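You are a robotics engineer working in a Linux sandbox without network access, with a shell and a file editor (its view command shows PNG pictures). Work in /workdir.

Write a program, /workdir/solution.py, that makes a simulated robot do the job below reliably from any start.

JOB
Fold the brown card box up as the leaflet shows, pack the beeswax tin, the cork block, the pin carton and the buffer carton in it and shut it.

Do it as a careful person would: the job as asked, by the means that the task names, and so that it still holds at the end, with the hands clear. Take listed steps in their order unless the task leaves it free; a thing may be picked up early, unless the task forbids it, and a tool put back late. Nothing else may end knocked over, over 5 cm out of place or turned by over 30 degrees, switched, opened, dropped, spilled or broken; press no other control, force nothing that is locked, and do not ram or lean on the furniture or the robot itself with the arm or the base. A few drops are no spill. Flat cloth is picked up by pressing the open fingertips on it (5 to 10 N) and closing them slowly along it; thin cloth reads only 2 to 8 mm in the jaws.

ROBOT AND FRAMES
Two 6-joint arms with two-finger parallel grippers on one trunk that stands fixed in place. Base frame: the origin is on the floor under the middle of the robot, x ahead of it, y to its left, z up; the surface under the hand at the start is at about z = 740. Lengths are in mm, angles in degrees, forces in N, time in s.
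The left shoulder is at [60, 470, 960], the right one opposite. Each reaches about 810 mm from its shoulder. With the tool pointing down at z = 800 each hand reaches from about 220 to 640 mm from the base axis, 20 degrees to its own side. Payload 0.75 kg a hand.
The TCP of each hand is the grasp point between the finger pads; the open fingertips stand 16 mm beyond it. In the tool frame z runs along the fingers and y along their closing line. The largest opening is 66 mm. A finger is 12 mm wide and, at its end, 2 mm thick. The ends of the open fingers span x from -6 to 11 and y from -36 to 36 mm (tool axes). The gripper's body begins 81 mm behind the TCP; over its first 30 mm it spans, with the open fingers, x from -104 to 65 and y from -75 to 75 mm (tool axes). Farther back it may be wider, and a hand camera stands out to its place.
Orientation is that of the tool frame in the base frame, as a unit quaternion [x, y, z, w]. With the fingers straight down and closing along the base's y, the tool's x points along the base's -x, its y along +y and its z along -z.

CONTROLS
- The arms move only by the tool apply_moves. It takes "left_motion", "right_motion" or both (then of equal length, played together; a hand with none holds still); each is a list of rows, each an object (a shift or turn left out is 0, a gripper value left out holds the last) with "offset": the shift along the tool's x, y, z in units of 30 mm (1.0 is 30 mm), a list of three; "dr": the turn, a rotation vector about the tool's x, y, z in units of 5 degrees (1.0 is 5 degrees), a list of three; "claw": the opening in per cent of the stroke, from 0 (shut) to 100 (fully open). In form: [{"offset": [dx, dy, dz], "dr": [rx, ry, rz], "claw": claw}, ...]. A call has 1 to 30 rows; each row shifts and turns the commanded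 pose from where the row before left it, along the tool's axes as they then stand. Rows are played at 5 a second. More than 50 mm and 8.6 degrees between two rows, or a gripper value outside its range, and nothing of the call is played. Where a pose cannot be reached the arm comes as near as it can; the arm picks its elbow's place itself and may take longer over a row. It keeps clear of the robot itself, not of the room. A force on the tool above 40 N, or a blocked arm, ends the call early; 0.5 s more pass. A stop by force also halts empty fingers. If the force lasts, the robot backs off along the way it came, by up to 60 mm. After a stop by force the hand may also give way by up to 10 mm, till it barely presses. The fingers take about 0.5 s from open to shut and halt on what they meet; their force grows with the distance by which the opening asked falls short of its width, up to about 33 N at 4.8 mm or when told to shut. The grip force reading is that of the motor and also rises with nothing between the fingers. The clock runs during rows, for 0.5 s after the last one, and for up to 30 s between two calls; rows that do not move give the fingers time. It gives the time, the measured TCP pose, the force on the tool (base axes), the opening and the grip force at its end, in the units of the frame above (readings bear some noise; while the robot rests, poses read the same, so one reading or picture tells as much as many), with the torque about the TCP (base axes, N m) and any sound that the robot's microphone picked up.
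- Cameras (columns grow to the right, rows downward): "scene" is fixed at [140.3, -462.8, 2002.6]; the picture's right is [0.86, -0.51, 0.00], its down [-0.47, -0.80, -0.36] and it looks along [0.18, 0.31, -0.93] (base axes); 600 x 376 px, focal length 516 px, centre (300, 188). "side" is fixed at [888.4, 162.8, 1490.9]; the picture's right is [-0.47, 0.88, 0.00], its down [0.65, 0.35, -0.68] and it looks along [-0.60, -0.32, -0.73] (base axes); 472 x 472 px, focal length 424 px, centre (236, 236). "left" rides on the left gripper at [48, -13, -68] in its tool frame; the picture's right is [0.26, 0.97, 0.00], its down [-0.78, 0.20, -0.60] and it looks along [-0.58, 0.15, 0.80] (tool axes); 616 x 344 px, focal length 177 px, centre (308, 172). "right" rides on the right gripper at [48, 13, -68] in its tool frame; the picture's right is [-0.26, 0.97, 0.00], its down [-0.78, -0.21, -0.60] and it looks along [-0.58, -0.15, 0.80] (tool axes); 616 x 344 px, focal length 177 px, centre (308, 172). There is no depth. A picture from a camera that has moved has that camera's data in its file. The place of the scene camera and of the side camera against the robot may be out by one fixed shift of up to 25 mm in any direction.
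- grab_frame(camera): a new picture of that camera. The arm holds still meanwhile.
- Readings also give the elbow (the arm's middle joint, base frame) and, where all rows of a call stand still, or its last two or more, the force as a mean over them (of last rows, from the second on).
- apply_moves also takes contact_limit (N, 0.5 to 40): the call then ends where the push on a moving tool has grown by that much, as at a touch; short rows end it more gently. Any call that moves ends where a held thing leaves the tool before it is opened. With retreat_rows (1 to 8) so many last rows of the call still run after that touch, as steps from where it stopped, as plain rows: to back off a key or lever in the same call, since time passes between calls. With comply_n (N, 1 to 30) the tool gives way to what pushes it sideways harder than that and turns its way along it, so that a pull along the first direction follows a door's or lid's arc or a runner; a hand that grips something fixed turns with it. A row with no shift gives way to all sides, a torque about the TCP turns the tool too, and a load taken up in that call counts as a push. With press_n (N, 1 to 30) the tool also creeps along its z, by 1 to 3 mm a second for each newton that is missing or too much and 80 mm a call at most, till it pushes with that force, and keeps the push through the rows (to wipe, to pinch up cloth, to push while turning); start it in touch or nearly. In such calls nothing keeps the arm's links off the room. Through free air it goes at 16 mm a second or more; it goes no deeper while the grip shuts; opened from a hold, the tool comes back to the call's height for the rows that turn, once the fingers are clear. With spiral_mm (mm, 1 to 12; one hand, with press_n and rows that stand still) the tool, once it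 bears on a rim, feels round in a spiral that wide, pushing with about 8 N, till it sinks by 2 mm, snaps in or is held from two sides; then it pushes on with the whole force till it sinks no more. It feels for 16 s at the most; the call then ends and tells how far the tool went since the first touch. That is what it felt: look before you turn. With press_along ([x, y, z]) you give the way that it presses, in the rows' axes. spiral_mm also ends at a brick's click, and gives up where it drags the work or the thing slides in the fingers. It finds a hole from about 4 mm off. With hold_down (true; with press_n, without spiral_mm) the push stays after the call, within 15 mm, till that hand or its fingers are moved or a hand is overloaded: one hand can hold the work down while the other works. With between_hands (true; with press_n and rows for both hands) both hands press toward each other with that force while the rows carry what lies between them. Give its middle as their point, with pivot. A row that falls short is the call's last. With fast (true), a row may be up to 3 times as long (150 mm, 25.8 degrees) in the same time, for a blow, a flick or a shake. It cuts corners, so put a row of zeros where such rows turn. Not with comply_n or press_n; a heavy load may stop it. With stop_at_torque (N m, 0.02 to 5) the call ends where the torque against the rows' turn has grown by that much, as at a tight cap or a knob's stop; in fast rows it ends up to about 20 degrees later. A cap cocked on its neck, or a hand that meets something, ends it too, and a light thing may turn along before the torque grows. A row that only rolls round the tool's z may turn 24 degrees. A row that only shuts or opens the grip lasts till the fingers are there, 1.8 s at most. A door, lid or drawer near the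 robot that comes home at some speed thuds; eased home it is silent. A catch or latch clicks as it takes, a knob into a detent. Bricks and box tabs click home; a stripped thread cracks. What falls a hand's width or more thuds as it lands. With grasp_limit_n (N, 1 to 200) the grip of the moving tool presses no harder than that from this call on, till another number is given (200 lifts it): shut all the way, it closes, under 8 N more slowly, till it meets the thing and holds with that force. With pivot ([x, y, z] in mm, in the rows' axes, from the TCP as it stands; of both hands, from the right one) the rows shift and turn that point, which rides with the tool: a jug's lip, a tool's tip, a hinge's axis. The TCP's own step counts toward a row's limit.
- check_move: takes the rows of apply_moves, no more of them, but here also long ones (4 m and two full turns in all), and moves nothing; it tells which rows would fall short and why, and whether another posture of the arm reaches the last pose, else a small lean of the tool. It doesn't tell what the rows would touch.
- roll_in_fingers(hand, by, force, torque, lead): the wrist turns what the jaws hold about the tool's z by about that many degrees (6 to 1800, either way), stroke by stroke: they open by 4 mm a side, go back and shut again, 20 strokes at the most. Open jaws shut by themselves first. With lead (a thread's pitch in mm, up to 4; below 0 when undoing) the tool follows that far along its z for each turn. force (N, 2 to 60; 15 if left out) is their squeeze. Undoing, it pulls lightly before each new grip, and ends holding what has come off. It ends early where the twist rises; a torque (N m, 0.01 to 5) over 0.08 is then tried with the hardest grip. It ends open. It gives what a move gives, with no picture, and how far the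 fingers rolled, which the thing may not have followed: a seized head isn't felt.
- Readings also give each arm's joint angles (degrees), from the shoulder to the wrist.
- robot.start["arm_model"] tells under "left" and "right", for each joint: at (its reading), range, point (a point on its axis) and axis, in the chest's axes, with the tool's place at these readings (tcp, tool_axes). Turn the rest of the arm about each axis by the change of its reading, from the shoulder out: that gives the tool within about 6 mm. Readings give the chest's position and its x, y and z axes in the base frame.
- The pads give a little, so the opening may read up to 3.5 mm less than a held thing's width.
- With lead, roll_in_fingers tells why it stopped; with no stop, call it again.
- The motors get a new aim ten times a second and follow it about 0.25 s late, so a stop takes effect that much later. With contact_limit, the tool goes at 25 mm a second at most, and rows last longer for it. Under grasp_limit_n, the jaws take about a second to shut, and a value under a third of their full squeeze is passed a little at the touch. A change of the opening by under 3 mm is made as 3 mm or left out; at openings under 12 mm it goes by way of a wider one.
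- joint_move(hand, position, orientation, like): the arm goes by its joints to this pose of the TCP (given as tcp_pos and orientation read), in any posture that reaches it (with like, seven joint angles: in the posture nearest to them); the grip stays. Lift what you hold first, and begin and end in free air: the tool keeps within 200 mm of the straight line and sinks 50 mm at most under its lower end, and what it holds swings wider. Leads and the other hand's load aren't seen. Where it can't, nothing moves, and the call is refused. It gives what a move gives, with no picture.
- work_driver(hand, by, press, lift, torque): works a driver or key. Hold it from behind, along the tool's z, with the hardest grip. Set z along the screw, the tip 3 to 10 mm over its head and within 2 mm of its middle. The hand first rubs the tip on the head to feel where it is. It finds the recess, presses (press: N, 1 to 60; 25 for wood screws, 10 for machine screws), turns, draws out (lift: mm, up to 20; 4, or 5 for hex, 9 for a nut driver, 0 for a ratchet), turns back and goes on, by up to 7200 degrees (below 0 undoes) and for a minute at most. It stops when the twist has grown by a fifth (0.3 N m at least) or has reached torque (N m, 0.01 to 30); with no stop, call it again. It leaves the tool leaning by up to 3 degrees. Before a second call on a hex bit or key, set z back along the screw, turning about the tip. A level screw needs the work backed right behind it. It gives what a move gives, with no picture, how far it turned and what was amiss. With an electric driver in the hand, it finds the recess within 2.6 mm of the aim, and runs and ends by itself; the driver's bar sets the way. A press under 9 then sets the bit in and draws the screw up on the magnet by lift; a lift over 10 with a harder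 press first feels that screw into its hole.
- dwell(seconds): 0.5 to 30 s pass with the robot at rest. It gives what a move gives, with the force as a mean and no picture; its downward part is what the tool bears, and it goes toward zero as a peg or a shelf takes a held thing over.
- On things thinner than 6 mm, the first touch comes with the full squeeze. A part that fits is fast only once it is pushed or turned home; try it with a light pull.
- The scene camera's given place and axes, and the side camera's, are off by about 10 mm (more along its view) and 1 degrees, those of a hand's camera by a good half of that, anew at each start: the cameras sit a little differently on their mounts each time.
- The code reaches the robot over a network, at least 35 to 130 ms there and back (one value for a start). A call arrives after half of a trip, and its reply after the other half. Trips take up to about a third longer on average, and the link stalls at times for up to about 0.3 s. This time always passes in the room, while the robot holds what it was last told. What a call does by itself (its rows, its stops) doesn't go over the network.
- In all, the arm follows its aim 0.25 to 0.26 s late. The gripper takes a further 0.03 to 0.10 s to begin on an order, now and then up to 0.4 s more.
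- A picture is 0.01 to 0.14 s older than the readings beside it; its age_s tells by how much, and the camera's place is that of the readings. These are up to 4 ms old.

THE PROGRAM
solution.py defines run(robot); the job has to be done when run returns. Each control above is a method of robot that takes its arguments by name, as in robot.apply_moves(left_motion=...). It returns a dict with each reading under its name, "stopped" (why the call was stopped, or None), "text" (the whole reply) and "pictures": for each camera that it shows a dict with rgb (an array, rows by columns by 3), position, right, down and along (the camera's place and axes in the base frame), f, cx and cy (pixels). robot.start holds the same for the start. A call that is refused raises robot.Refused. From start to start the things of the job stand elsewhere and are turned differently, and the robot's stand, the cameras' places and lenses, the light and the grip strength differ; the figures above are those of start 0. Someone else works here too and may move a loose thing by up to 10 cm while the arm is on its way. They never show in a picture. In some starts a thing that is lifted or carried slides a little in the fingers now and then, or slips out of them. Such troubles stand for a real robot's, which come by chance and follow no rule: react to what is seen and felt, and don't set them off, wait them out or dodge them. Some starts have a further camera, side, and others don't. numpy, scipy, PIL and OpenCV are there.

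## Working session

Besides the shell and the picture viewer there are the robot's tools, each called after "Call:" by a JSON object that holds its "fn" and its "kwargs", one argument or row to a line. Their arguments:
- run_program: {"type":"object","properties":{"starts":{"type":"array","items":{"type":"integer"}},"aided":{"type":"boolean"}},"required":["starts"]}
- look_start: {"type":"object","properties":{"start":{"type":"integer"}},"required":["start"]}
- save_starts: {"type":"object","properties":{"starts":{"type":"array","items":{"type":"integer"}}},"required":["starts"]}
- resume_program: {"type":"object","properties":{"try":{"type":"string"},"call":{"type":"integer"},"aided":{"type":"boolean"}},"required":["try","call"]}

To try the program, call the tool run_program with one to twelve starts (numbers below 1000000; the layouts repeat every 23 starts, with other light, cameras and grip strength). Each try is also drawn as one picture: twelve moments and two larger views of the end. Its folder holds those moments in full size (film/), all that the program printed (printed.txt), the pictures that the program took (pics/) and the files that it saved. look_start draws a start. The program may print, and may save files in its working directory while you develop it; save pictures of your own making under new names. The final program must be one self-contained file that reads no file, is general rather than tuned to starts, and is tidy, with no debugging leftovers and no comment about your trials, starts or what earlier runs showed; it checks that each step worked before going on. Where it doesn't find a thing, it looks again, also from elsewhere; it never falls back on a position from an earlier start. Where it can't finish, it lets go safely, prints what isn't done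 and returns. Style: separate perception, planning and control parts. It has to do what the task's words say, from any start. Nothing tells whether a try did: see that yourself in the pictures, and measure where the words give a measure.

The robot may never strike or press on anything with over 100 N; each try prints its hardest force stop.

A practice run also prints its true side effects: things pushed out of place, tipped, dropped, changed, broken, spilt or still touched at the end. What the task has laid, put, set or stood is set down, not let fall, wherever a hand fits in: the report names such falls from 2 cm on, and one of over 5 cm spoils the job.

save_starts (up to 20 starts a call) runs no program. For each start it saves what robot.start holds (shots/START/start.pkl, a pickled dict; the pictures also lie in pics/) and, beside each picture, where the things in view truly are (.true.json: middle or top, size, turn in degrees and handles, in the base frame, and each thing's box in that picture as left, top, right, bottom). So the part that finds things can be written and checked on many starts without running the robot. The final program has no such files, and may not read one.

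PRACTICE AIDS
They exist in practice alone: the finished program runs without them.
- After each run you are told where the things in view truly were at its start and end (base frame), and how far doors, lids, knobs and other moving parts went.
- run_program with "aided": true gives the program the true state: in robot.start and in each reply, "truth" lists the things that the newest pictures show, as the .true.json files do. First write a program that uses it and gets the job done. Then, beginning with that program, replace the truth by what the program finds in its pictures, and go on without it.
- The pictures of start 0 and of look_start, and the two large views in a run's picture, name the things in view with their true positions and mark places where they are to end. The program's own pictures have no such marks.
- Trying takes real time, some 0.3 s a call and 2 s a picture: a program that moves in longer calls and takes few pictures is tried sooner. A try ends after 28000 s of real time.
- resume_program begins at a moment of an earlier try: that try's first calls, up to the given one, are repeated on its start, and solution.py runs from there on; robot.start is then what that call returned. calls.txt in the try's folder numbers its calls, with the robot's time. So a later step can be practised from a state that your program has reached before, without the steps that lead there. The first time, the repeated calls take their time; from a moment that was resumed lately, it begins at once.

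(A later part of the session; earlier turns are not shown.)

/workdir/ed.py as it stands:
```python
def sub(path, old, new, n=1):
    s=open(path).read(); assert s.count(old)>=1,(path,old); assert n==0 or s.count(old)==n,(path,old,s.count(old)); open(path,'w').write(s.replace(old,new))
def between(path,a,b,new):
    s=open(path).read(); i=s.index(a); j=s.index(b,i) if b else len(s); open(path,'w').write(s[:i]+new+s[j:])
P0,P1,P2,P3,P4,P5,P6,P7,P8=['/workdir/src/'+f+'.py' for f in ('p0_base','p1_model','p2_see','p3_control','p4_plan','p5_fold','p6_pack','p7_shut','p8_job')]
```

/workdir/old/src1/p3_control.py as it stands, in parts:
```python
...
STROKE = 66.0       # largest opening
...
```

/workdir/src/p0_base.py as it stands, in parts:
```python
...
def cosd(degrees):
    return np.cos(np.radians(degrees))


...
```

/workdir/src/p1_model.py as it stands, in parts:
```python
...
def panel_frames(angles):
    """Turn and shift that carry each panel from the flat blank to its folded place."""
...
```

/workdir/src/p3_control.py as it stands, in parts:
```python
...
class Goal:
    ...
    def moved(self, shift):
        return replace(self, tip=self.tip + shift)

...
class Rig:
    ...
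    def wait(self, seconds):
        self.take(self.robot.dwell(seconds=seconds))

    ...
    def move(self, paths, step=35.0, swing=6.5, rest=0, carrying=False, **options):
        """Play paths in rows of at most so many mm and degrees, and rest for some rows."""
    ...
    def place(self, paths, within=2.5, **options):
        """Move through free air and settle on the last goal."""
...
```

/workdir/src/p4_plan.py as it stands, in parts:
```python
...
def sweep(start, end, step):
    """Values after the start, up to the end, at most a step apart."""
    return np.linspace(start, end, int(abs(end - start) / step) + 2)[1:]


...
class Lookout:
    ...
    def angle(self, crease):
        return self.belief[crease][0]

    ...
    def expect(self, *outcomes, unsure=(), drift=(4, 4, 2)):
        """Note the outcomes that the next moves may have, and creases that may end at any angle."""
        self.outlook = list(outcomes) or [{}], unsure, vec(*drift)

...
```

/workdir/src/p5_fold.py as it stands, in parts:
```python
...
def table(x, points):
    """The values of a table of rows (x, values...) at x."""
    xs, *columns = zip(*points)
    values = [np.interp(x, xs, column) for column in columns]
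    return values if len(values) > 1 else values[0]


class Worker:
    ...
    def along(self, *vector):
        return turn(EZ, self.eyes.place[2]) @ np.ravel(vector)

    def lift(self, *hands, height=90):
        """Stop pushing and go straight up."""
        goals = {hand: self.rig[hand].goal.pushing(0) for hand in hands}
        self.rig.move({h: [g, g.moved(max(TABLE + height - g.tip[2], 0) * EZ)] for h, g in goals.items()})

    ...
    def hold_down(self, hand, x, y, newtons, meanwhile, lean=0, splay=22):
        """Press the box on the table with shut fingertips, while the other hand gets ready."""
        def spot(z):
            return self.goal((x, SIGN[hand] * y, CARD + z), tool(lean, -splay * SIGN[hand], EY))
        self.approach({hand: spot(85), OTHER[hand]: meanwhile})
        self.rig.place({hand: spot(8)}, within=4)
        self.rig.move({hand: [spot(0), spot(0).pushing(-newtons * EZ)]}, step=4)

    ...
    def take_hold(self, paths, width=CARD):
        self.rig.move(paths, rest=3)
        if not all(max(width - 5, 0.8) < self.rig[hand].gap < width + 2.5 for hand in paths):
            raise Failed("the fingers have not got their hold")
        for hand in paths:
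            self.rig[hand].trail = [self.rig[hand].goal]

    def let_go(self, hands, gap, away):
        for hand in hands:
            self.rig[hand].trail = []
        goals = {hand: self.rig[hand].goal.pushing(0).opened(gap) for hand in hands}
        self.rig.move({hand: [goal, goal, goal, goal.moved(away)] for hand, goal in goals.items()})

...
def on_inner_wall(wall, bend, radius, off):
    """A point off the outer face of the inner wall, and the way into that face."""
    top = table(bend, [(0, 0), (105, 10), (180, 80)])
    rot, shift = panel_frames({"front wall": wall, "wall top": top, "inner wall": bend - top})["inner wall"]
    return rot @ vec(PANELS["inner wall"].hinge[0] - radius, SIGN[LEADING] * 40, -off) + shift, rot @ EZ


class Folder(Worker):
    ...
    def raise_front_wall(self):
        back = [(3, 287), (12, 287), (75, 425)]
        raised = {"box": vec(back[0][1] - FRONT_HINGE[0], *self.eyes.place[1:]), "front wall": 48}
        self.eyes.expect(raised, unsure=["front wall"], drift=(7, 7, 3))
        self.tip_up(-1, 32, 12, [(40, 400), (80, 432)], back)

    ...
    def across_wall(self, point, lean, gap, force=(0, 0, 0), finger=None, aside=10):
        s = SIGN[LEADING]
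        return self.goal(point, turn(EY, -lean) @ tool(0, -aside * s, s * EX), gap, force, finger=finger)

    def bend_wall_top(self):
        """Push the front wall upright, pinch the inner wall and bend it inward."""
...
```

```bash
cd /workdir && ./L 074 8 8 | cut -c1-200 | head -22
```

```text
== 8 roll the inner wall in @ 132 t=442 real=0 
#133 approach:37 L(33.3,58.8,85.7) e(-0.7,0.8,-2.3) P(4,-4,-1) R(-106.6,-40.8,119.8) e(-0.9,-0.8,-1.5) P(0,0,-1) w3.4  | box=350,-55,0 LS=78 RS=77 LFE=86 RFE=86 LBE=-14 RBE=-13 FW=47 IW=54 beeswax=407
  gl 133 0.69 307 base (347,-53,-0) off(-2.5,1.7,-0.2) LS=79(+1) RS=78(+1) LFE=85(-1) RFE=86(-0) LBE=-15(-0) RBE=-13(-0) FW=48(+1) IW=54(+0) 
#136 hold_down:45 L(34.0,57.2,9.9) e(0.0,-0.8,-1.1) P(2,-2,-1)  |  
#137 hold_down:46 L(36.5,56.9,2.3) e(2.5,-1.1,-0.7) P(-7,6,-20)  | box=349,-55,0 
#138 roll_inne:274 R(-105.2,-39.1,74.7) e(0.5,0.9,3.3) P(0,-1,-2) w3.4  |  
#139 roll_inne:276 R(-57.4,-38.8,24.8) e(-2.1,1.2,0.0) P(-3,3,-6) w25.3  | box=349,-54,0 LS=90 RS=90 LFE=90 RFE=90 FW=90 WT=10 IW=139 
#140 roll_inne:277 R(-55.3,-37.8,23.1) e(2.7,2.2,2.1) P(3,-4,3) w15.1  | box=348,-54,0 WT=24 IW=135 
#141 roll_inne:280 R(-57.7,-37.8,21.9) e(1.3,2.2,-0.1) P(8,4,-3) w13.8  | box=349,-54,0 WT=42 IW=128 
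#142 roll_inne:280 R(-60.0,-37.7,24.1) e(-0.0,2.3,0.1) P(9,4,-2) w14.8  | box=349,-54,0/t2 WT=57 IW=122 BW=2 
#143 roll_inne:280 R(-59.5,-38.6,21.0) e(0.5,1.4,-2.0) P(5,0,-19) w15.5  | box=350,-54,0 
#144 roll_inne:280 R(-59.3,-38.6,20.9) e(0.7,1.4,-1.1) P(7,2,-28) w15.5  |  
#145 roll_inne:280 R(-57.6,-38.6,20.9) e(1.4,1.4,0.9) P(4,-3,-14) w10.2  |  
#146 roll_inne:280 R(-56.1,-38.7,19.7) e(1.9,1.3,-0.3) P(-3,-10,-0) w9.0  |  
#147 roll_inne:280 R(-59.6,-38.5,17.1) e(0.4,1.5,-5.9) P(9,1,-20) w16.1  | box=350,-54,1 WT=60 IW=120 
#148 roll_inne:281 R(-56.2,-38.5,19.2) e(1.8,1.5,-0.8) P(2,-4,3) w7.9  | WT=58 
#149 let_go:65 R(-59.4,-39.2,100.0) e(-1.4,0.8,-0.0) P(1,0,2) w29.9  | LS=88 RS=88 LFE=87 RFE=87 FW=52 WT=33 IW=77 BW=0 
#150 lift:33 L(36.0,56.6,89.7) e(2.0,-1.4,-0.3) P(0,1,2)  |  
  FIT 125 0.72 292 base (347,-52,1) off(-2.7,1.5,-0.5) LS=88(-0) RS=88(+0) LFE=84(-2) RFE=85(-2) LBE=-15(-0) RBE=-13(+0) FW=51(-1) WT=44(+11) IW=70(-7) 
#154 approach:37 L(32.6,57.5,87.7) e(-1.4,-0.5,-0.3) P(2,-2,-0) R(-82.5,-41.9,110.7) e(-0.2,-1.9,-0.9) P(-1,0,-1) w36.0  |  
  gl 126 0.66 308 base (347,-52,0) off(-2.9,1.5,-0.6) LS=88(+0) RS=89(+1) LFE=86(-1) RFE=85(-2) LBE=-15(-0) RBE=-13(-0) FW=53(+1) WT=40(+7) IW=73(-4) 
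#157 hold_down:45 L(37.0,57.2,10.2) e(3.0,-0.8,-0.8) P(2,-2,-1)  |  
```

```bash
cd /workdir && python3 - <<'E'
from ed import *
between(P5,'def on_inner_wall','class Folder','''def on_inner_wall(wall, top, inner, off=0):
    """The spot where the inner wall is pushed, or a point off it, and the way into its outer face."""
    rot, shift = panel_frames({"front wall": wall, "wall top": top, "inner wall": inner})["inner wall"]
    return rot @ vec(PANELS["inner wall"].hinge[0] - 29, SIGN[LEADING] * 40, -off) + shift, rot @ EZ


''')
between(P5,'    def bend_wall_top','    def set_on_base','''    def bend_wall_top(self):
        """Hold the front wall back with the inner fingertip and bend its top in with the outer finger."""
        self.eyes.expect({"front wall": 48, "wall top": 50, "inner wall": 3}, {}, unsure=["front wall"])
        start = self.angle("front wall")

        def backing(wall, lean, gap):
            point = FRONT_HINGE + SIGN[LEADING] * 34 * EY + (WALL - 8) * ray(180 - wall) + CARD / 2 * ray(90 - wall)
            return self.across_wall(point, lean, gap, finger=EX, aside=20)

        ready = backing(start, -14, STROKE)
        self.hold_down(HELPING, 38, 66, 20, ready.moved(75 * ray(85)), lean=-14, splay=25)
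        self.rig.place({LEADING: ready.moved(45 * ray(85))})
        self.rig.move({LEADING: ready}, step=12)
        self.rig.move({LEADING: [backing(start, -20, 45), backing(44, -34, 28), backing(41, -51, 20)]}, swing=3)
        self.rig.wait(SETTING_TIME)
        self.rig.move({LEADING: [backing(44, -34, 28), backing(48, -20, 36)]})
        self.rig.move({LEADING: backing(48, -20, 36).moved(65 * self.along(ray(72)))})
        self.lift(LEADING, HELPING, height=110)

    def roll_inner_wall(self):
        """Roll the inner wall over the ears with the inner finger and squeeze it till its tabs click."""
        latched = {"front wall": 89, "wall top": 80, "inner wall": 99, "left side": 89, "right side": 89,
                   "left front ear": 90, "right front ear": 90}
        self.eyes.expect(latched, {"front wall": 55, "wall top": 58, "inner wall": 55}, {})
        rig, clicks = self.rig, self.rig.clicks
        start = self.angle("front wall"), self.angle("wall top") + self.angle("inner wall"), 0

        def rolling(angles, lean, newtons=0, off=0):
            point, inward = on_inner_wall(*angles, off)
            clear = table(angles[0], [(70, 12), (88, 3)])
            gap = (point[0] - (FRONT_HINGE[0] - WALL * cosd(angles[0]) - clear)) / cosd(lean)
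            return self.across_wall(point, lean, np.clip(gap, 0, STROKE), newtons * inward, EX)

        def tucking(x, z, lean=0):
            gap = (x + 63) / cosd(lean) if x > -56 else 0
            return self.across_wall((x, SIGN[LEADING] * 40, z), lean, gap, (4, 0, 0), EX)

        ready = rolling(start, 4, off=14)
        self.hold_down(HELPING, 22, 52, 20, ready.moved(50 * EZ), lean=-10)
        rig.place({LEADING: ready}, within=4)
        course = [(start, 4, 0), ((60, 60, 0), 6, 1), ((66, 78, 2), 10, 3), ((71, 94, 4), 14, 5), ((79, 95, 6), 15, 7),
                  ((88, 90, 14), 12, 7), ((89, 90, 36), 7, 7), ((90, 90, 58), 3, 6)]
        for stage in course:
            rig.move({LEADING: rolling(*stage)}, step=5)
        rig.move({LEADING: [tucking(-46, 17), tucking(-52, 20), tucking(-58, 21)]}, step=4, rest=2)
        for lean in (-10, 8, -15, 9):
            if rig.clicks < clicks + 2:
                rig.move({LEADING: tucking(-58, 21, lean)}, swing=3, rest=2)
        rig.move({LEADING: tucking(-58, 20)}, swing=3)
        self.let_go([LEADING], 30, 80 * EZ)
        self.lift(HELPING)

''')
E
cat dry.py; time python3 dry.py 585 "[(340,-108,-3),(340,15,3)]" 0
```

```text
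"""dry run: reach, joint jumps, clearances"""
import sys,pickle,inspect,traceback,collections
sys.path.insert(0,'/workdir/src')
from p8_job import *
import p3_control
from col import grip,pdist
S=pickle.load(open('/workdir/shots/0/start.pkl','rb'))
def stack():
    f=sys._getframe(1); o=[]
    while f: o.append(FI(f.f_code.co_filename,f.f_lineno,f.f_code.co_name)); f=f.f_back
    return o
FI=collections.namedtuple('FI','filename lineno function')
class Fake:
    start=S; Refused=KeyError
    def __getattr__(s,n): return lambda **k:{'stopped':None,'text':''}
G={}
def cloud(g):
    k=int(g.gap//8)
    if k not in G: G[k]=np.vstack([p[::5] for p in grip(min(k*8+4,66)).values()])
    return G[k]@g.rot.T+g.tip
def dry(site,first=1,items=None,verbose=False):
    job=Job(Fake()); rig=job.rig; eyes=job.eyes; res=collections.OrderedDict(); cur={}
    def take(r):
        rig.reading=r
        for a in rig.arms.values(): a.q=a.aim.copy(); a.tip,a.rot=a.goal.tip,a.goal.rot; a.gap=max(a.goal.gap,getattr(job,'fakegap',2))
    rig.take=take
    def note(k,v,f=min):
        fr=[x for x in stack() if re.search('p[4-8]_',x.filename)]
        d=res.setdefault(cur['n'],{})
        if k not in d or f(v,d[k][0])==v: d[k]=(v,fr[0].lineno if len(fr)<3 else '%d<%d'%(fr[0].lineno,fr[1].lineno))
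    add=p3_control.add_rows
    def add2(rows,arms,goals):
        q0={h:arms[h].aim.copy() for h in goals}; n=add(rows,arms,goals)
        C={h:cloud(arms[h].goal if h in arms else rig[h].goal) for h in HANDS}
        d=cKDTree(C['left']).query(C['right'],distance_upper_bound=30)[0].min()
        if d<15: note('hands',round(d))
        free=any(x.function=='travel' for x in stack())
        for h in goals:
            a=arms[h]; j=np.degrees(abs(a.aim-q0[h]).max())
            if j>14: note('jump',round(j),max)
            lim=np.degrees(np.minimum(a.aim-a.chain.limits[:,0],a.chain.limits[:,1]-a.aim))
            if lim.min()<6: note('lim%s%d'%(h[0],lim.argmin()),round(lim.min()))
            if np.degrees(a.aim[2])>0 and 0: pass
            w=np.linalg.norm(a.goal.tip-216*a.goal.rot[:,2]-vec(60,SIGN[h]*470,960)); note('el'+h[0],round(w),max)
            p=C[h]; dx=p[:,0]-180; dz=np.maximum(786-p[:,2],p[:,2]-850); d=np.where((dx<0)&(dz<0),np.maximum(dx,dz),np.hypot(np.maximum(dx,0),np.maximum(dz,0))).min()
            if d<15: note('plat',round(d))
            if free and p[:,2].min()<960:
                for k,(R,t) in eyes.belief.box.frames().items():
                    d=pdist((p-t)@R,PANELS[k].outline).min()
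                    if d<10: note('box:'+k,round(d))
        return n
    p3_control.add_rows=add2
    def survey(troubled=False):
        if troubled: raise Failed('troubled')
        eyes.belief=eyes.expecting(eyes.outlook[0][0],eyes.outlook[2]); eyes.expect(); eyes.hover()
    eyes.glance=lambda:None; eyes.hand_shots=lambda:[]
    import p4_plan,types; p4_plan.fit_edges=lambda b,*a,**k:types.SimpleNamespace(belief=b,match=types.SimpleNamespace(support=lambda *a:(1,100)))
    eyes.survey=survey; eyes.belief.set('box',site,1); job.site=vec(*site); job.room=Room(np.zeros((1,3))); eyes.park(); 
    if hasattr(sys.modules[__name__],'setup'): setup(job,items)
    try:
        for i,step in enumerate(job.steps()):
            cur['n']='%d %s'%(i,step.name)
            if i==0: eyes.hover()
            if i<1: continue
            try:
                if step.x: job.bring_to(step.x); eyes.belief.set('box',(step.x+float(sys.argv[3]),*site[1:]),1)
                step.action(); survey()
            except Failed as e: res.setdefault(cur['n'],{})['FAIL']=(str(e),[x.lineno for x in traceback.extract_tb(e.__traceback__) if re.search('p[5-8]_',x.filename)]); eyes.hover()
    finally: p3_control.add_rows=add
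    for n,d in res.items():
        d={k:v for k,v in d.items() if not k.startswith('el') or v[0]>int(sys.argv[1])}
        if d: print('  ',n,' '.join('%s=%s@%s'%(k,*v) for k,v in d.items()))
if __name__=='__main__':
    _p=Lookout.park
    def park(self):
        for h in HANDS:
            a=self.rig[h]; a.goal=Goal(vec(260,SIGN[h]*680,1000),turn(EZ,SIGN[h]*35)@tool(0,0,EY),66); a.aim=a.joints_for(a.goal,a.chain.rest); a.command=a.tcp_at(a.aim)
    Lookout.park=park
    for site in eval(sys.argv[2]): print(site); dry(site)
(340, -108, -3)
   3 fold the right side up jump=14@162
   5 fold the right front ear in plat=13@182
   6 fold the front wall up jump=15@207 plat=10@209
   7 bend the wall top plat=1@243 hands=11@244
   8 roll the inner wall in plat=5@274 hands=12@278
   11 fold the back wall up ell=588@209 plat=9@55<52 liml1=3@209
   15 fold the flap jump=18@324
(340, 15, 3)
   2 fold the left side up jump=16@162
   4 fold the left front ear in plat=13@182
   6 fold the front wall up plat=9@209
   7 bend the wall top plat=9@243 hands=11@244
   8 roll the inner wall in plat=11@274 hands=12@278
   11 fold the back wall up plat=10@55<52
real	0m56.249s
user	0m56.147s
sys	0m0.066s
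```

```bash
cd /workdir && sed -n 232,285p src/p5_fold.py | cat -n | sed 's/^ *\([0-9]*\)/\1+231/' | cut -c1-170; cat col.py
```

```text
1+231	        """Hold the front wall back with the inner fingertip and bend its top in with the outer finger."""
2+231	        self.eyes.expect({"front wall": 48, "wall top": 50, "inner wall": 3}, {}, unsure=["front wall"])
3+231	        start = self.angle("front wall")
4+231	
5+231	        def backing(wall, lean, gap):
6+231	            point = FRONT_HINGE + SIGN[LEADING] * 34 * EY + (WALL - 8) * ray(180 - wall) + CARD / 2 * ray(90 - wall)
7+231	            return self.across_wall(point, lean, gap, finger=EX, aside=20)
8+231	
9+231	        ready = backing(start, -14, STROKE)
10+231	        self.hold_down(HELPING, 38, 66, 20, ready.moved(75 * ray(85)), lean=-14, splay=25)
11+231	        self.rig.place({LEADING: ready.moved(45 * ray(85))})
12+231	        self.rig.move({LEADING: ready}, step=12)
13+231	        self.rig.move({LEADING: [backing(start, -20, 45), backing(44, -34, 28), backing(41, -51, 20)]}, swing=3)
14+231	        self.rig.wait(SETTING_TIME)
15+231	        self.rig.move({LEADING: [backing(44, -34, 28), backing(48, -20, 36)]})
16+231	        self.rig.move({LEADING: backing(48, -20, 36).moved(65 * self.along(ray(72)))})
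17+231	        self.lift(LEADING, HELPING, height=110)
18+231	
19+231	    def roll_inner_wall(self):
20+231	        """Roll the inner wall over the ears with the inner finger and squeeze it till its tabs click."""
21+231	        latched = {"front wall": 89, "wall top": 80, "inner wall": 99, "left side": 89, "right side": 89,
22+231	                   "left front ear": 90, "right front ear": 90}
23+231	        self.eyes.expect(latched, {"front wall": 55, "wall top": 58, "inner wall": 55}, {})
24+231	        rig, clicks = self.rig, self.rig.clicks
25+231	        start = self.angle("front wall"), self.angle("wall top") + self.angle("inner wall"), 0
26+231	
27+231	        def rolling(angles, lean, newtons=0, off=0):
28+231	            point, inward = on_inner_wall(*angles, off)
29+231	            clear = table(angles[0], [(70, 12), (88, 3)])
30+231	            gap = (point[0] - (FRONT_HINGE[0] - WALL * cosd(angles[0]) - clear)) / cosd(lean)
31+231	            return self.across_wall(point, lean, np.clip(gap, 0, STROKE), newtons * inward, EX)
32+231	
33+231	        def tucking(x, z, lean=0):
34+231	            gap = (x + 63) / cosd(lean) if x > -56 else 0
35+231	            return self.across_wall((x, SIGN[LEADING] * 40, z), lean, gap, (4, 0, 0), EX)
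36+231	
37+231	        ready = rolling(start, 4, off=14)
38+231	        self.hold_down(HELPING, 22, 52, 20, ready.moved(50 * EZ), lean=-10)
39+231	        rig.place({LEADING: ready}, within=4)
40+231	        course = [(start, 4, 0), ((60, 60, 0), 6, 1), ((66, 78, 2), 10, 3), ((71, 94, 4), 14, 5), ((79, 95, 6), 15, 7),
41+231	                  ((88, 90, 14), 12, 7), ((89, 90, 36), 7, 7), ((90, 90, 58), 3, 6)]
42+231	        for stage in course:
43+231	            rig.move({LEADING: rolling(*stage)}, step=5)
44+231	        rig.move({LEADING: [tucking(-46, 17), tucking(-52, 20), tucking(-58, 21)]}, step=4, rest=2)
45+231	        for lean in (-10, 8, -15, 9):
46+231	            if rig.clicks < clicks + 2:
47+231	                rig.move({LEADING: tucking(-58, 21, lean)}, swing=3, rest=2)
48+231	        rig.move({LEADING: tucking(-58, 20)}, swing=3)
49+231	        self.let_go([LEADING], 30, 80 * EZ)
50+231	        self.lift(HELPING)
51+231	
52+231	    def set_on_base(self):
53+231	        """Press the tray down on its base, so that the lid rises off the table."""
54+231	        self.eyes.expect({"root": "base"}, {}, drift=(8, 8, 4))
import sys; sys.path.insert(0,'/workdir/src')
from p1_model import *
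NAMES={'LS':'left side','RS':'right side','LFE':'left front ear','RFE':'right front ear','LBE':'left back ear','RBE':'right back ear','FW':'front wall','WT':'wall top','IW':'inner wall','BW':'back wall','LID':'lid','FLAP':'flap','LW':'left wing','RW':'right wing'}
BACK={v:k for k,v in NAMES.items()}
def tool(lx,ly,close):
    z=unit([np.tan(np.radians(lx)),np.tan(np.radians(ly)),-1]); y=unit(np.array(close,float)-z*(z@close))
    return np.column_stack([np.cross(y,z),y,z])
def boxpts(x,y,h,st=4):
    ax=[np.linspace(a,b,int(abs(b-a)/st)+2) for a,b in(x,y,h)]; G=np.stack(np.meshgrid(*ax,indexing='ij'),-1)
    m=np.zeros(G.shape[:3],bool); m[[0,-1]]=m[:,[0,-1]]=True; m[:,:,[0,-1]]=True
    return G[m]*[1,1,-1]
def grip(gap):
    P={}
    for n,s in(('f+',1),('f-',-1)):
        o=[]
        for h in np.arange(0,87,2.):
            w=min(5.5+.287*h,25); o.append(boxpts((-w,w),(gap/2+.07*h,gap/2+2+.42*h),(h,h),2))
        o=np.vstack(o); w=np.minimum(5.5-.287*o[:,2],25)
        o=o[(abs(abs(o[:,0])-w)<1e-6)|(abs(o[:,1]-gap/2+.07*o[:,2])<1e-6)|(abs(o[:,1]-gap/2-2+.42*o[:,2])<1e-6)]
        P[n]=np.unique(o,axis=0)*[1,s,1]
    P['body']=boxpts((-37,37),(-77,77),(87,120)); P['cam']=boxpts((40,65),(-25,25),(86,110)); P['d405']=boxpts((-105,-60),(-22,22),(103,155)); P['wrist']=boxpts((-60,37),(-35,35),(120,230))
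    return P
def pdist(p,outline):
    o=outline; a=o; b=np.roll(o,-1,0); d=b-a
    t=np.clip(np.einsum('nij,ij->ni',p[:,None,:2]-a,d)/(d*d).sum(1),0,1); e=np.linalg.norm(p[:,None,:2]-a-t[...,None]*d,axis=2).min(1)
    r=p[:,None,:2]-a; cr=d[:,0]*r[...,1]-d[:,1]*r[...,0]; ins=(cr>0).all(1)|(cr<0).all(1)
    dz=abs(p[:,2]-1.5)-1.5
    return np.where(ins,dz,np.hypot(e,np.maximum(dz,0)))
def cloud(tip,R,gap,finger=None):
    tip=np.array(tip,float)
    if finger is not None: tip=tip-np.sign(R[:,1]@finger)*gap/2*R[:,1]
    return {n:p@R.T+tip for n,p in grip(gap).items()}
def check(C,ang={},xb=330,lim=15,pose=None,other=None):
    F=panel_frames({NAMES[k]:v for k,v in ang.items()}); out=[]
    for n,p in C.items():
        q=p if pose is None else (p-pose[1])@pose[0]
        for k,pan in PANELS.items():
            R,t=F[k]; d=pdist((q-t)@R,pan.outline).min()
            if d<lim: out.append('%s/%s %.0f'%(n,BACK.get(k,k),d))
        dx=p[:,0]-(180-xb); dz=np.maximum(46-p[:,2],p[:,2]-110); d=np.where((dx<0)&(dz<0),np.maximum(dx,dz),np.hypot(np.maximum(dx,0),np.maximum(dz,0))).min()
        if d<lim+10: out.append('%s/PLAT %.0f'%(n,d))
        if p[:,2].min()<lim and n[0]!='f': out.append('%s/TABLE %.0f'%(n,p[:,2].min()))
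    if other:
        from scipy.spatial import cKDTree
        T=cKDTree(np.vstack(list(other.values())))
        for n,p in C.items():
            d=T.query(p)[0].min()
            if d<lim+15: out.append('%s/HAND %.0f'%(n,d))
    return ', '.join(out)
import pickle
from p3_control import Chain
from scipy.spatial import cKDTree
_m=pickle.load(open('/workdir/shots/0/start.pkl','rb'))
CH={h:Chain(_m['arm_model'][h],np.array(_m['chest position'])) for h in HANDS}
def ik(h,tip,R,box=(335,-60,0)):
    B=turn(EZ,box[2]); q,m=CH[h].inverse(vec(box[0],box[1],740)+B@np.array(tip,float),B@R,CH[h].rest); q=np.degrees(q)
    return 'MISS%.0f'%m if m>1 else 'el%.0f w%.0f r%.0f'%(q[2],q[4],q[5])
def dist(A,B):
    T=cKDTree(np.vstack(list(B.values()))); return min((round(T.query(p)[0].min()),n) for n,p in A.items())
```

```bash
cd /workdir && python3 - <<'E'
from ed import *
sub(P5,'''        ready = backing(start, -14, STROKE)
        self.hold_down(HELPING, 38, 66, 20, ready.moved(75 * ray(85)), lean=-14, splay=25)
        self.rig.place({LEADING: ready.moved(45 * ray(85))})''','''        ready = backing(start, -20, 61)
        self.hold_down(HELPING, 38, 68, 20, ready.moved(70 * ray(78)), lean=-14, splay=26)
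        self.rig.place({LEADING: ready.moved(40 * self.along(ray(70)))})''')
sub(P5,'backing(start, -20, 45), backing(44','backing(start, -24, 45), backing(44')
sub(P5,'back = [(3, 287), (12, 287), (75, 425)]','back = [(3, 292), (12, 292), (75, 425)]')
sub(P8,', 349)',', 354)',2)
sub(P5,'self.hold_down(HELPING, 22, 52, 20, ready.moved(50 * EZ), lean=-10)','self.hold_down(HELPING, 24, 56, 20, ready.moved(50 * EZ), lean=-10, splay=24)')
E
./R "resume=('073_start0',116),upto=9"
```

```text
(no output)
```

Call:
{"fn": "resume_program", "kwargs": {
  "try": "073_start0",
  "call": 116,
  "aided": true
}}

```text
start 0: the program ran to its end; ended at 519 s after 68 calls; force stops 0; side effects: none; picture: runs/075_start0/film.png
truly, at the start (base frame, mm): brown card box middle [328.0, -99.0, 741.0], turned -83.0 degrees; beeswax tin middle [407.0, 185.0, 758.0], turned -88.0 degrees; brown card box inside top [329.0, -99.0, 743.0], turned -83.0 degrees; cork block middle [324.0, 183.0, 758.0], turned -80.0 degrees; pin carton middle [322.0, -381.0, 758.0], turned 95.0 degrees; buffer carton middle [404.0, -366.0, 758.0], turned 106.0 degrees; brown card box right back ear middle [424.0, -216.0, 741.0], turned to 0.0 degrees (shut 90.0, open 0.0); brown card box right side middle [342.0, -226.0, 741.0], turned to 0.0 degrees (shut 90.0, open 0.0); spare goods board middle [369.0, -373.0, 744.0], turned 100.0 degrees; brown card box right lid wing middle [504.0, -197.0, 741.0], turned to 0.0 degrees (shut 90.0, open 0.0); brown card box right front ear middle [257.0, -236.0, 741.0], turned to -0.0 degrees (shut 90.0, open 0.0); brown card box back wall middle [410.0, -89.0, 741.0], turned to -0.0 degrees (shut 90.0, open 0.0); brown card box left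 side middle [313.0, 29.0, 741.0], turned to 0.0 degrees (shut 90.0, open 0.0); brown card box left front ear middle [228.0, 19.0, 741.0], turned to -0.0 degrees (shut 90.0, open 0.0); brown card box lid middle [488.0, -80.0, 741.0], turned to -0.0 degrees (shut 90.0, open 0.0); brown card box front wall middle [245.0, -108.0, 741.0], turned to -0.0 degrees (shut 90.0, open 0.0)
truly, at the end (base frame, mm): brown card box middle [356.0, -54.0, 741.0], turned -88.0 degrees; beeswax tin middle [407.0, 185.0, 758.0], turned -88.0 degrees; brown card box inside top [358.0, -54.0, 743.0], turned -88.0 degrees; cork block middle [324.0, 183.0, 758.0], turned -80.0 degrees; pin carton middle [322.0, -381.0, 758.0], turned 95.0 degrees; buffer carton middle [404.0, -366.0, 758.0], turned 106.0 degrees; brown card box left side middle [353.0, 53.0, 763.0], turned to 86.6 degrees (shut 90.0, open 0.0); brown card box right side middle [360.0, -163.0, 763.0], turned to 84.1 degrees (shut 90.0, open 0.0); brown card box left back ear middle [435.0, 62.0, 763.0], turned to -14.2 degrees (shut 90.0, open 0.0); brown card box right back ear middle [442.0, -166.0, 762.0], turned to -12.8 degrees (shut 90.0, open 0.0); brown card box right front ear middle [299.0, -138.0, 766.0], turned to 87.2 degrees (shut 90.0, open 0.0); brown card box left front ear middle [294.0, 24.0, 765.0], turned to 86.7 degrees (shut 90.0, open 0.0); finish goods board middle [359.0, 184.0, 744.0], turned -88.0 degrees; brown card box inner wall middle [258.0, -57.0, 783.0], turned to 61.1 degrees (shut 90.0, open 0.0); brown card box left lid wing middle [517.0, 68.0, 742.0], turned to 0.0 degrees (shut 90.0, open 0.0); brown card box back wall middle [440.0, -52.0, 742.0], turned to 0.0 degrees (shut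 90.0, open 0.0)
truly, parts that move: brown card box right back ear turns from 90 (shut) to 0 (open) degrees: 0 at the start, -28.2 to 0.1 on the way, -12.8 at the end; brown card box right side turns from 90 (shut) to 0 (open) degrees: 0 at the start, 0 to 146.6 on the way, 84.1 at the end; brown card box right lid wing turns from 90 (shut) to 0 (open) degrees: 0 at the start, 0 to 0.4 on the way, 0.4 at the end; brown card box right front ear turns from 90 (shut) to 0 (open) degrees: -0 at the start, -28.2 to 146.5 on the way, 87.2 at the end; brown card box back wall turns from 90 (shut) to 0 (open) degrees: -0 at the start, -0.2 to 0.4 on the way, 0 at the end; brown card box left side turns from 90 (shut) to 0 (open) degrees: 0 at the start, 0 to 147.1 on the way, 86.6 at the end; brown card box left front ear turns from 90 (shut) to 0 (open) degrees: -0 at the start, -30.6 to 145.4 on the way, 86.7 at the end; brown card box lid turns from 90 (shut) to 0 (open) degrees: -0 at the start, -0.1 to -0 on the way, -0 at the end
```

```bash
cd /workdir && ./L 075 7 8 | cut -c1-200 | head -48
```

```text
== 7 bend the wall top @ 116 t=378 real=0 
#117 approach:37 L(37.3,66.9,87.1) e(-0.7,-1.1,-0.9) P(3,-3,-1) R(-97.4,-35.5,104.3) e(0.2,-1.6,-3.6) P(-1,-1,-1) w60.0  | box=350,-55,0 LS=78 RS=77 LFE=86 RFE=86 LBE=-14 RBE=-13 FW=51 beeswax=407,185
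  gl 106 0.67 256 base (348,-54,-0) off(-2.1,1.1,-0.2) LS=79(+1) RS=78(+1) LFE=86(-0) RFE=86(-0) LBE=-15(-0) RBE=-13(+0) FW=50(-1) 
#120 hold_down:45 L(38.3,68.2,13.4) e(0.3,0.2,2.4) P(-1,0,-1)  |  
#121 hold_down:46 L(37.7,68.6,2.3) e(-0.3,0.6,-0.7) P(0,-1,-23)  | box=351,-56,0 LS=76 
#122 bend_wall:242 R(-96.8,-33.6,78.4) e(1.4,0.7,1.4) P(-1,-1,-2) w60.0  |  
#123 bend_wall:243 R(-110.2,-33.4,39.6) e(1.7,0.9,0.1) P(-1,0,-2) w60.0  | FW=46 
#124 bend_wall:244 R(-97.7,-28.7,37.6) e(-4.3,5.3,4.1) P(4,2,-7) w21.3  | FW=19 WT=15 IW=77 
#125 bend_wall:245  | WT=12 IW=82 
#126 bend_wall:246 R(-100.1,-33.5,35.3) e(0.8,0.5,0.5) P(-3,-4,3) w36.1  | FW=33 WT=4 IW=48 
#127 bend_wall:247 R(-82.3,-32.0,96.5) e(-1.5,2.0,-0.1) P(0,1,3) w36.1  |  
#128 lift:33 L(38.4,67.4,109.4) e(0.4,-0.6,-0.6) P(0,-1,2) R(-82.5,-33.0,111.0) e(-1.8,1.0,1.0) P(0,-1,2) w36.1  |  
  FIT 146 0.68 341 base (349,-55,-0) off(-1.6,1.1,-0.1) LS=76(+0) RS=78(+1) LFE=86(-0) RFE=84(-1) LBE=-15(-0) RBE=-13(+0) FW=29(-4) WT=45(+41) IW=3(-45) 
== 8 roll the inner wall in @ 131 t=435 real=34 
#132 approach:37 L(23.3,57.0,86.1) e(-0.7,1.0,-1.9) P(3,-4,-1) R(-120.4,-39.5,103.6) e(1.5,0.5,-0.3) P(-1,0,-1)  |  
  gl 138 0.68 330 base (349,-54,-0) off(-2.0,1.6,-0.2) LS=77(+1) RS=78(+1) LFE=86(-0) RFE=85(+0) LBE=-15(-0) RBE=-13(+0) FW=29(-4) WT=47(+43) IW=4(-44) 
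#135 hold_down:45 L(23.3,55.0,10.9) e(-0.7,-1.0,-0.1) P(-1,1,-1)  |  
#136 hold_down:46 L(21.8,56.9,2.3) e(-2.2,0.9,-0.7) P(-1,1,-23)  | box=352,-56,0 
#137 roll_inne:270 R(-121.5,-41.7,55.5) e(-0.0,-1.1,1.6) P(-1,-1,-1)  |  
#138 roll_inne:274 R(-111.6,-39.5,57.1) e(-1.8,0.5,0.3) P(2,4,-2) w1.9  | FW=35 IW=51 
#139 roll_inne:274 R(-82.7,-38.2,70.0) e(-1.8,1.8,1.2) P(2,2,1) w28.6  | FW=64 WT=6 IW=56 
#140 roll_inne:274 R(-70.4,-38.6,58.7) e(0.4,1.4,0.1) P(0,-2,-4) w41.0  | FW=72 WT=9 IW=75 
#141 roll_inne:274 R(-61.9,-38.9,47.1) e(2.2,1.1,1.9) P(-1,-1,-10) w47.4  | LFE=93 RFE=90 FW=81 WT=12 IW=85 
#142 roll_inne:274 R(-54.1,-39.0,41.5) e(1.6,1.0,1.3) P(0,2,-9) w45.0  | LS=80 RS=80 LFE=103 RFE=98 FW=88 IW=89 
#143 roll_inne:274 R(-48.9,-38.7,40.1) e(-1.9,1.3,3.9) P(3,7,-18) w38.9  | LS=83 RS=82 LFE=107 RFE=103 FW=92 IW=91 
#144 roll_inne:274 R(-47.0,-38.6,40.7) e(1.2,1.4,13.5) P(5,14,-29) w36.1  | WT=14 
#145 roll_inne:274 R(-53.7,-37.7,22.1) e(-2.3,2.3,2.0) P(-3,2,-8) w26.7  | LS=87 RS=86 LFE=90 RFE=90 WT=20 IW=129 
#146 roll_inne:275 R(-55.0,-37.9,21.7) e(3.0,2.1,0.7) P(0,-7,4) w13.6  | box=351,-56,0 WT=39 IW=126 
#147 roll_inne:278 R(-56.8,-39.0,21.1) e(1.2,1.0,0.1) P(7,5,-3) w9.7  | box=352,-57,0 WT=55 IW=123 
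#148 roll_inne:278 R(-55.1,-39.4,22.1) e(2.9,0.6,1.1) P(2,-3,-0) w9.3  |  
#149 roll_inne:278 R(-57.2,-38.8,20.6) e(0.8,1.2,-0.4) P(10,7,-5) w11.4  | box=353,-57,0 RS=88 WT=60 IW=120 
#150 roll_inne:278 R(-54.5,-39.0,22.3) e(3.5,1.0,1.3) P(1,-4,1) w9.5  | box=353,-56,1 WT=57 
#151 roll_inne:279 R(-55.2,-38.7,21.8) e(2.8,1.3,1.8) P(7,4,-6) w8.1  | WT=59 
#152 let_go:65 R(-60.9,-38.0,101.6) e(-2.9,2.0,1.6) P(0,-1,3) w30.0  | box=353,-56,0 LFE=87 RFE=87 FW=52 WT=32 IW=72 
#153 lift:33 L(22.5,56.0,89.2) e(-1.5,-0.0,-0.8) P(-1,0,2)  | box=353,-57,0 
  FIT 126 0.71 300 base (351,-56,0) off(-2.0,1.3,0.3) LS=87(-1) RS=88(+0) LFE=85(-2) RFE=85(-2) LBE=-14(-0) RBE=-12(+0) FW=48(-4) WT=55(+22) IW=55(-17) 
#157 approach:37 L(24.5,57.0,87.6) e(0.5,1.0,-0.4) P(3,-3,-1) R(-83.6,-38.7,108.9) e(-0.6,1.4,-1.0) P(-1,0,-2) w39.4  |  
  gl 121 0.68 285 base (351,-56,0) off(-2.1,1.2,0.3) LS=88(+0) RS=89(+1) LFE=86(-0) RFE=85(-2) LBE=-15(-0) RBE=-13(-0) FW=51(-1) WT=47(+14) IW=58(-13) 
#160 hold_down:45 L(24.9,54.3,13.6) e(0.9,-1.7,2.6) P(-1,1,-3)  |  
#161 hold_down:46 L(23.6,55.7,2.1) e(-0.4,-0.3,-0.9) P(-4,6,-22)  |  
#162 roll_inne:270 R(-82.9,-38.4,60.6) e(-0.1,1.6,0.6) P(-1,-2,-2) w39.4  |  
#163 roll_inne:274 R(-79.4,-39.6,47.8) e(0.9,0.4,1.0) P(0,-1,-3) w45.4  | WT=35 IW=83 
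#164 roll_inne:274 R(-77.2,-42.5,67.9) e(3.6,-2.5,-0.9) P(-2,-3,2) w28.5  | FW=49 WT=32 IW=72 
#165 roll_inne:274 R(-66.6,-44.4,56.7) e(4.2,-4.4,-1.9) P(0,0,-2) w41.4  |  
#166 roll_inne:274 R(-70.0,-44.4,41.8) e(-5.9,-4.4,-3.4) P(5,5,-9) w48.1  | FW=38 WT=42 IW=81 
#167 roll_inne:274 R(-73.9,-43.8,33.8) e(-18.2,-3.8,-6.4) P(14,10,-12) w46.8  | box=355,-56,1 RFE=82 FW=25 WT=47 
#168 roll_inne:274 R(-61.0,-40.2,31.0) e(-14.1,-0.2,-5.2) P(4,2,-6) w39.0  | box=357,-55,1 LFE=90 RFE=90 FW=22 WT=49 IW=104 
#169 roll_inne:274 R(-63.7,-39.8,21.3) e(-15.5,0.2,-5.9) P(2,4,-4) w34.4  | LFE=87 RFE=87 FW=13 IW=115 
```

```bash
cd /workdir && python3 - <<'E'
from ed import *
between(P5,'def on_inner_wall','class Folder','''def on_inner_wall(angles, radius, off):
    """A point off the outer face of the inner wall, and the way into that face."""
    rot, shift = panel_frames(dict(zip(("front wall", "wall top", "inner wall"), angles)))["inner wall"]
    return rot @ vec(PANELS["inner wall"].hinge[0] - radius, SIGN[LEADING] * 40, -off) + shift, rot @ EZ


''')
between(P5,'    def bend_wall_top','    def roll_inner_wall','''    def bend_wall_top(self):
        """Pinch the inner wall and bend it in. Pressed on the ears, the wall gives at the first of its two creases."""
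        self.eyes.expect({"front wall": 52, "wall top": 50, "inner wall": 3}, {}, unsure=["front wall"])
        wall, bend = self.angle("front wall"), self.angle("wall top") + self.angle("inner wall")

        def holding(wall, bend, gap=0, push=0):
            point = on_inner_wall((wall, bend, 0), 17, -CARD / 2)[0]
            return self.across_wall(point, 90 - wall - bend, gap, push * EX, aside=20)

        def behind_edge():
            edge = on_inner_wall((wall, bend, 0), 39.4, 0)[0]
            return self.across_wall(edge - vec(10, 0, 14), -14, STROKE, finger=-EX, aside=20)

        self.hold_down(HELPING, 38, 62, 20, behind_edge().moved(vec(15, 0, 70)), lean=-14, splay=25)
        self.rig.place({LEADING: [behind_edge().moved(vec(6, 0, 35)), behind_edge()]})
        self.rig.move({LEADING: holding(80, bend, STROKE)}, step=8, swing=4)
        self.take_hold({LEADING: [holding(80, bend, gap) for gap in (50, 35, 20, 0)]})
        self.rig.move({LEADING: [holding(93, a, push=6) for a in (bend,)]}, swing=3)
        self.rig.move({LEADING: [holding(93, a, push=6) for a in (20, 35)]}, swing=3)
        self.rig.move({LEADING: [holding(93, a, push=6) for a in (48,)]}, swing=3)
        self.rig.move({LEADING: [holding(141 - a, a) for a in sweep(48, 72, 8)]}, step=6)
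        self.rig.move({LEADING: [holding(141 - a, a) for a in sweep(72, 96, 8)]}, step=6)
        self.rig.wait(SETTING_TIME)
        self.rig.move({LEADING: [holding(47, 78), holding(50, 60)]}, swing=4)
        self.let_go([LEADING], 30, 50 * self.along(ray(70)))
        self.lift(LEADING, HELPING, height=110)

''')
sub(P5,'on_inner_wall(*angles, off)','on_inner_wall(angles, 29, off)')
E
./R "resume=('073_start0',116),upto=9"
```

```text
(no output)
```

Call:
{"fn": "resume_program", "kwargs": {
  "try": "073_start0",
  "call": 116,
  "aided": true
}}

```text
start 0: the program ran to its end; ended at 553 s after 92 calls; force stops 1, the hardest at 40 N; side effects: none; picture: runs/076_start0/film.png
truly, at the start (base frame, mm): brown card box middle [328.0, -99.0, 741.0], turned -83.0 degrees; beeswax tin middle [407.0, 185.0, 758.0], turned -88.0 degrees; brown card box inside top [329.0, -99.0, 743.0], turned -83.0 degrees; cork block middle [324.0, 183.0, 758.0], turned -80.0 degrees; pin carton middle [322.0, -381.0, 758.0], turned 95.0 degrees; buffer carton middle [404.0, -366.0, 758.0], turned 106.0 degrees; brown card box right back ear middle [424.0, -216.0, 741.0], turned to 0.0 degrees (shut 90.0, open 0.0); brown card box right side middle [342.0, -226.0, 741.0], turned to 0.0 degrees (shut 90.0, open 0.0); spare goods board middle [369.0, -373.0, 744.0], turned 100.0 degrees; brown card box right lid wing middle [504.0, -197.0, 741.0], turned to 0.0 degrees (shut 90.0, open 0.0); brown card box right front ear middle [257.0, -236.0, 741.0], turned to -0.0 degrees (shut 90.0, open 0.0); brown card box back wall middle [410.0, -89.0, 741.0], turned to -0.0 degrees (shut 90.0, open 0.0); brown card box left side middle [313.0, 29.0,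 741.0], turned to 0.0 degrees (shut 90.0, open 0.0); brown card box left front ear middle [228.0, 19.0, 741.0], turned to -0.0 degrees (shut 90.0, open 0.0); brown card box lid middle [488.0, -80.0, 741.0], turned to -0.0 degrees (shut 90.0, open 0.0); brown card box front wall middle [245.0, -108.0, 741.0], turned to -0.0 degrees (shut 90.0, open 0.0)
truly, at the end (base frame, mm): brown card box middle [357.0, -51.0, 741.0], turned -88.0 degrees; beeswax tin middle [407.0, 185.0, 758.0], turned -88.0 degrees; brown card box inside top [358.0, -50.0, 743.0], turned -88.0 degrees; cork block middle [324.0, 183.0, 758.0], turned -80.0 degrees; pin carton middle [322.0, -381.0, 758.0], turned 95.0 degrees; buffer carton middle [404.0, -366.0, 758.0], turned 106.0 degrees; brown card box left side middle [352.0, 57.0, 763.0], turned to 88.1 degrees (shut 90.0, open 0.0); brown card box right side middle [361.0, -158.0, 763.0], turned to 87.8 degrees (shut 90.0, open 0.0); brown card box left back ear middle [433.0, 66.0, 763.0], turned to -14.2 degrees (shut 90.0, open 0.0); brown card box right back ear middle [443.0, -160.0, 763.0], turned to -12.8 degrees (shut 90.0, open 0.0); brown card box right front ear middle [301.0, -133.0, 764.0], turned to 87.3 degrees (shut 90.0, open 0.0); brown card box left front ear middle [293.0, 27.0, 764.0], turned to 86.7 degrees (shut 90.0, open 0.0); finish goods board middle [359.0, 184.0, 744.0], turned -88.0 degrees; brown card box inner wall middle [292.0, -53.0, 790.0], turned to 74.5 degrees (shut 90.0, open 0.0); brown card box wall top middle [272.0, -54.0, 781.0], turned to 32.8 degrees (shut 90.0, open 0.0); brown card box left lid wing middle [515.0, 74.0, 742.0], turned to 0.0 degrees (shut 90.0, open 0.0)
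truly, parts that move: brown card box right back ear turns from 90 (shut) to 0 (open) degrees: 0 at the start, -12.9 to 0 on the way, -12.8 at the end; brown card box right side turns from 90 (shut) to 0 (open) degrees: 0 at the start, 0 to 91.3 on the way, 87.8 at the end; brown card box right lid wing turns from 90 (shut) to 0 (open) degrees: 0 at the start, 0 to 0.4 on the way, 0.4 at the end; brown card box right front ear turns from 90 (shut) to 0 (open) degrees: -0 at the start, -0 to 144.3 on the way, 87.3 at the end; brown card box back wall turns from 90 (shut) to 0 (open) degrees: -0 at the start, -0 to 1.9 on the way, 0.2 at the end; brown card box left side turns from 90 (shut) to 0 (open) degrees: 0 at the start, 0 to 90.4 on the way, 88.1 at the end; brown card box left front ear turns from 90 (shut) to 0 (open) degrees: -0 at the start, -0 to 137.8 on the way, 86.7 at the end; brown card box lid turns from 90 (shut) to 0 (open) degrees: -0 at the start, -0.2 to -0 on the way, -0.2 at the end
```

```bash
cd /workdir && ./L 076 7 8 | cut -c1-200 | head -44
```

```text
== 7 bend the wall top @ 116 t=378 real=0 
#117 approach:37 L(35.6,62.6,86.5) e(-2.4,0.6,-1.5) P(4,-3,-1) R(-82.2,-41.7,114.3) e(0.1,-1.8,-2.9) P(1,1,-0)  | box=350,-55,0 LS=78 RS=77 LFE=86 RFE=86 LBE=-14 RBE=-13 FW=51 beeswax=407,185,758/y-88
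  gl 121 0.68 288 base (348,-54,-0) off(-2.1,1.2,-0.3) LS=79(+1) RS=79(+1) LFE=85(-0) RFE=86(+0) LBE=-15(-0) RBE=-13(+0) FW=50(-1) 
#120 hold_down:45 L(38.4,62.3,12.8) e(0.4,0.3,1.8) P(-1,-1,-2)  |  
#121 hold_down:46 L(38.6,62.4,2.2) e(0.6,0.4,-0.8) P(-2,2,-26)  |  
#122 bend_wall:245 R(-95.9,-38.6,47.7) e(1.3,1.4,0.5) P(0,0,-1)  |  
#123 bend_wall:246 R(-73.3,-39.1,67.0) e(-1.4,0.9,-0.2) P(-2,-3,2)  | FW=58 
#124 take_hold:55 R(-74.2,-39.1,67.3) e(-2.3,0.9,0.0) P(-1,-2,-1) w1.8  | FW=76 WT=3 IW=3 
#125 bend_wall:248 R(-52.6,-40.7,68.9) e(4.2,-0.7,1.0) P(6,3,1) w1.9  | box=352,-56,1 LFE=108 RFE=107 FW=94 IW=0 
#126 bend_wall:249 R(-36.4,-40.3,64.1) e(8.4,-0.3,1.0) P(6,1,-2) w1.8  | LS=72 RS=75 LFE=133 RFE=143 FW=100 WT=14 IW=12 
#127 bend_wall:250 R(-31.1,-40.5,60.6) e(9.9,-0.5,1.2) P(5,2,-2) w1.9  | RS=73 LFE=138 WT=24 IW=14 
#128 bend_wall:251 R(-50.6,-40.4,61.0) e(8.1,-0.4,4.4) P(-6,-4,-0) w1.9  | LFE=87 RFE=87 FW=78 IW=35 
#129 bend_wall:252 R(-67.4,-40.6,54.6) e(6.3,-0.6,7.8) P(-3,1,-6) w1.8  | FW=57 IW=58 
#130 bend_wall:253  |  
#131 bend_wall:254 R(-79.5,-40.4,58.4) e(1.6,-0.4,1.8) P(-2,-1,-1) w1.8  | FW=54 WT=16 IW=41 
#132 let_go:65 R(-64.4,-39.3,104.3) e(-0.3,0.7,0.7) P(1,0,2) w29.8  | WT=12 IW=33 
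#133 lift:33 L(37.8,61.2,110.3) e(-0.2,-0.8,0.3) P(0,0,3) R(-63.7,-38.9,111.1) e(0.4,1.1,1.1) P(0,-1,3) w29.8  |  
  FIT 127 0.66 310 base (350,-54,1) off(-2.4,2.1,-0.4) LS=72(+1) RS=72(-0) LFE=86(-0) RFE=88(+0) LBE=-15(-0) RBE=-13(+0) FW=44(-10) WT=50(+38) IW=4(-29) 
== 8 roll the inner wall in @ 136 t=444 real=39 
#137 approach:37 L(24.7,56.1,86.1) e(0.7,0.1,-1.9) P(4,-3,-0) R(-105.8,-40.2,118.6) e(-2.0,-0.1,-0.1) P(0,-1,-2) w0.6  |  
  gl 120 0.65 308 base (350,-54,1) off(-2.0,1.9,-0.3) LS=72(+1) RS=73(+1) LFE=86(-1) RFE=87(-0) LBE=-15(-0) RBE=-13(+0) FW=48(-5) WT=47(+35) IW=4(-29) 
#140 hold_down:45 L(20.9,56.6,10.4) e(-3.1,0.6,-0.6) P(2,-2,-2)  |  
#141 hold_down:46 L(23.8,54.7,2.4) e(-0.2,-1.3,-0.6) P(-4,8,-19)  |  
#142 roll_inne:278 R(-105.1,-39.1,70.0) e(-0.8,0.4,1.4) P(-1,-1,-1) w0.6  |  
#143 roll_inne:282 R(-97.0,-38.8,65.7) e(-0.1,1.2,-0.6) P(2,3,-2) w15.1  | IW=35 
#144 roll_inne:282 R(-80.0,-38.5,68.0) e(0.8,1.5,-0.8) P(2,2,-1) w28.4  | FW=73 
#145 roll_inne:282 R(-66.5,-38.7,59.6) e(4.3,1.3,1.1) P(0,-2,-6) w40.7  | LFE=91 RFE=91 FW=86 WT=17 IW=45 
#146 roll_inne:282 R(-59.4,-39.0,49.6) e(4.7,1.0,4.4) P(3,2,-17) w45.9  | LS=76 RS=76 LFE=101 RFE=100 FW=93 WT=20 IW=58 
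#147 roll_inne:282 R(-58.1,-38.8,47.0) e(-2.4,1.2,6.7) P(12,12,-27) w45.3  | IW=64 
#148 roll_inne:282 R(-54.2,-38.0,47.9) e(-7.2,2.0,11.7) P(2,2,-5) w38.8  | box=353,-55,1 LS=78 RS=78 WT=22 stopped in row 2 (right hand): the force on the tool passed its limit at 40 N (the readings a
  PRINT Interrupted: stopped in row 2 (right hand): the force on the tool passed its limit at 40 N (the readings are from after the stop); the commanded pose is now the me
#149 let_go:65 R(-66.9,-48.3,97.4) e(-0.8,-1.0,-3.3) P(-2,-4,1) w52.8  | box=354,-56,1 LFE=87 RFE=87 FW=57 WT=12 IW=35 
#150 lift:33 R(-68.1,-47.8,145.2) e(-2.1,-0.4,-4.8) P(-1,0,3) w52.8  |  
#151 let_go:65 L(32.5,77.9,49.7) e(-0.5,0.0,-2.5) P(-4,4,2)  | box=353,-54,1 
#152 lift:33 L(32.0,78.2,146.8) e(-1.0,0.3,-3.2) P(-1,1,2)  |  
  FIT 146 0.69 331 base (351,-53,1) off(-2.3,1.4,0.2) LS=77(-0) RS=79(+1) LFE=87(+0) RFE=87(-0) LBE=-15(-0) RBE=-13(+0) FW=49(-8) WT=50(+38) IW=4(-31) 
#158 approach:37 L(24.6,57.8,85.9) e(0.6,1.8,-2.1) P(3,-4,-1) R(-98.9,-39.9,121.6) e(0.5,0.1,-0.3) P(0,-1,-1) w5.3  |  
  gl 129 0.68 311 base (351,-52,1) off(-2.3,1.8,0.1) LS=79(+1) RS=79(+1) LFE=86(-1) RFE=86(-1) LBE=-15(-1) RBE=-13(-0) FW=52(-4) WT=47(+35) IW=5(-30) 
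#161 hold_down:45 L(22.2,55.2,11.5) e(-1.8,-0.8,0.5) P(-1,2,-2)  |  
#162 hold_down:46 L(22.2,57.1,2.3) e(-1.8,1.1,-0.7) P(-1,1,-23)  |  
#163 roll_inne:278 R(-98.9,-40.6,74.6) e(0.5,-0.1,2.8) P(0,-1,-1) w5.3  |  
#164 roll_inne:282 R(-93.5,-40.0,68.4) e(-1.0,0.0,0.2) P(1,2,-2) w18.9  |  
#165 roll_inne:282 R(-81.0,-38.4,68.4) e(-0.1,1.6,-0.4) P(3,3,-3) w28.2  | FW=71 IW=38 
#166 roll_inne:282 R(-69.3,-39.2,58.8) e(1.6,0.8,0.3) P(1,-1,-6) w41.1  | FW=83 WT=18 IW=49 
```

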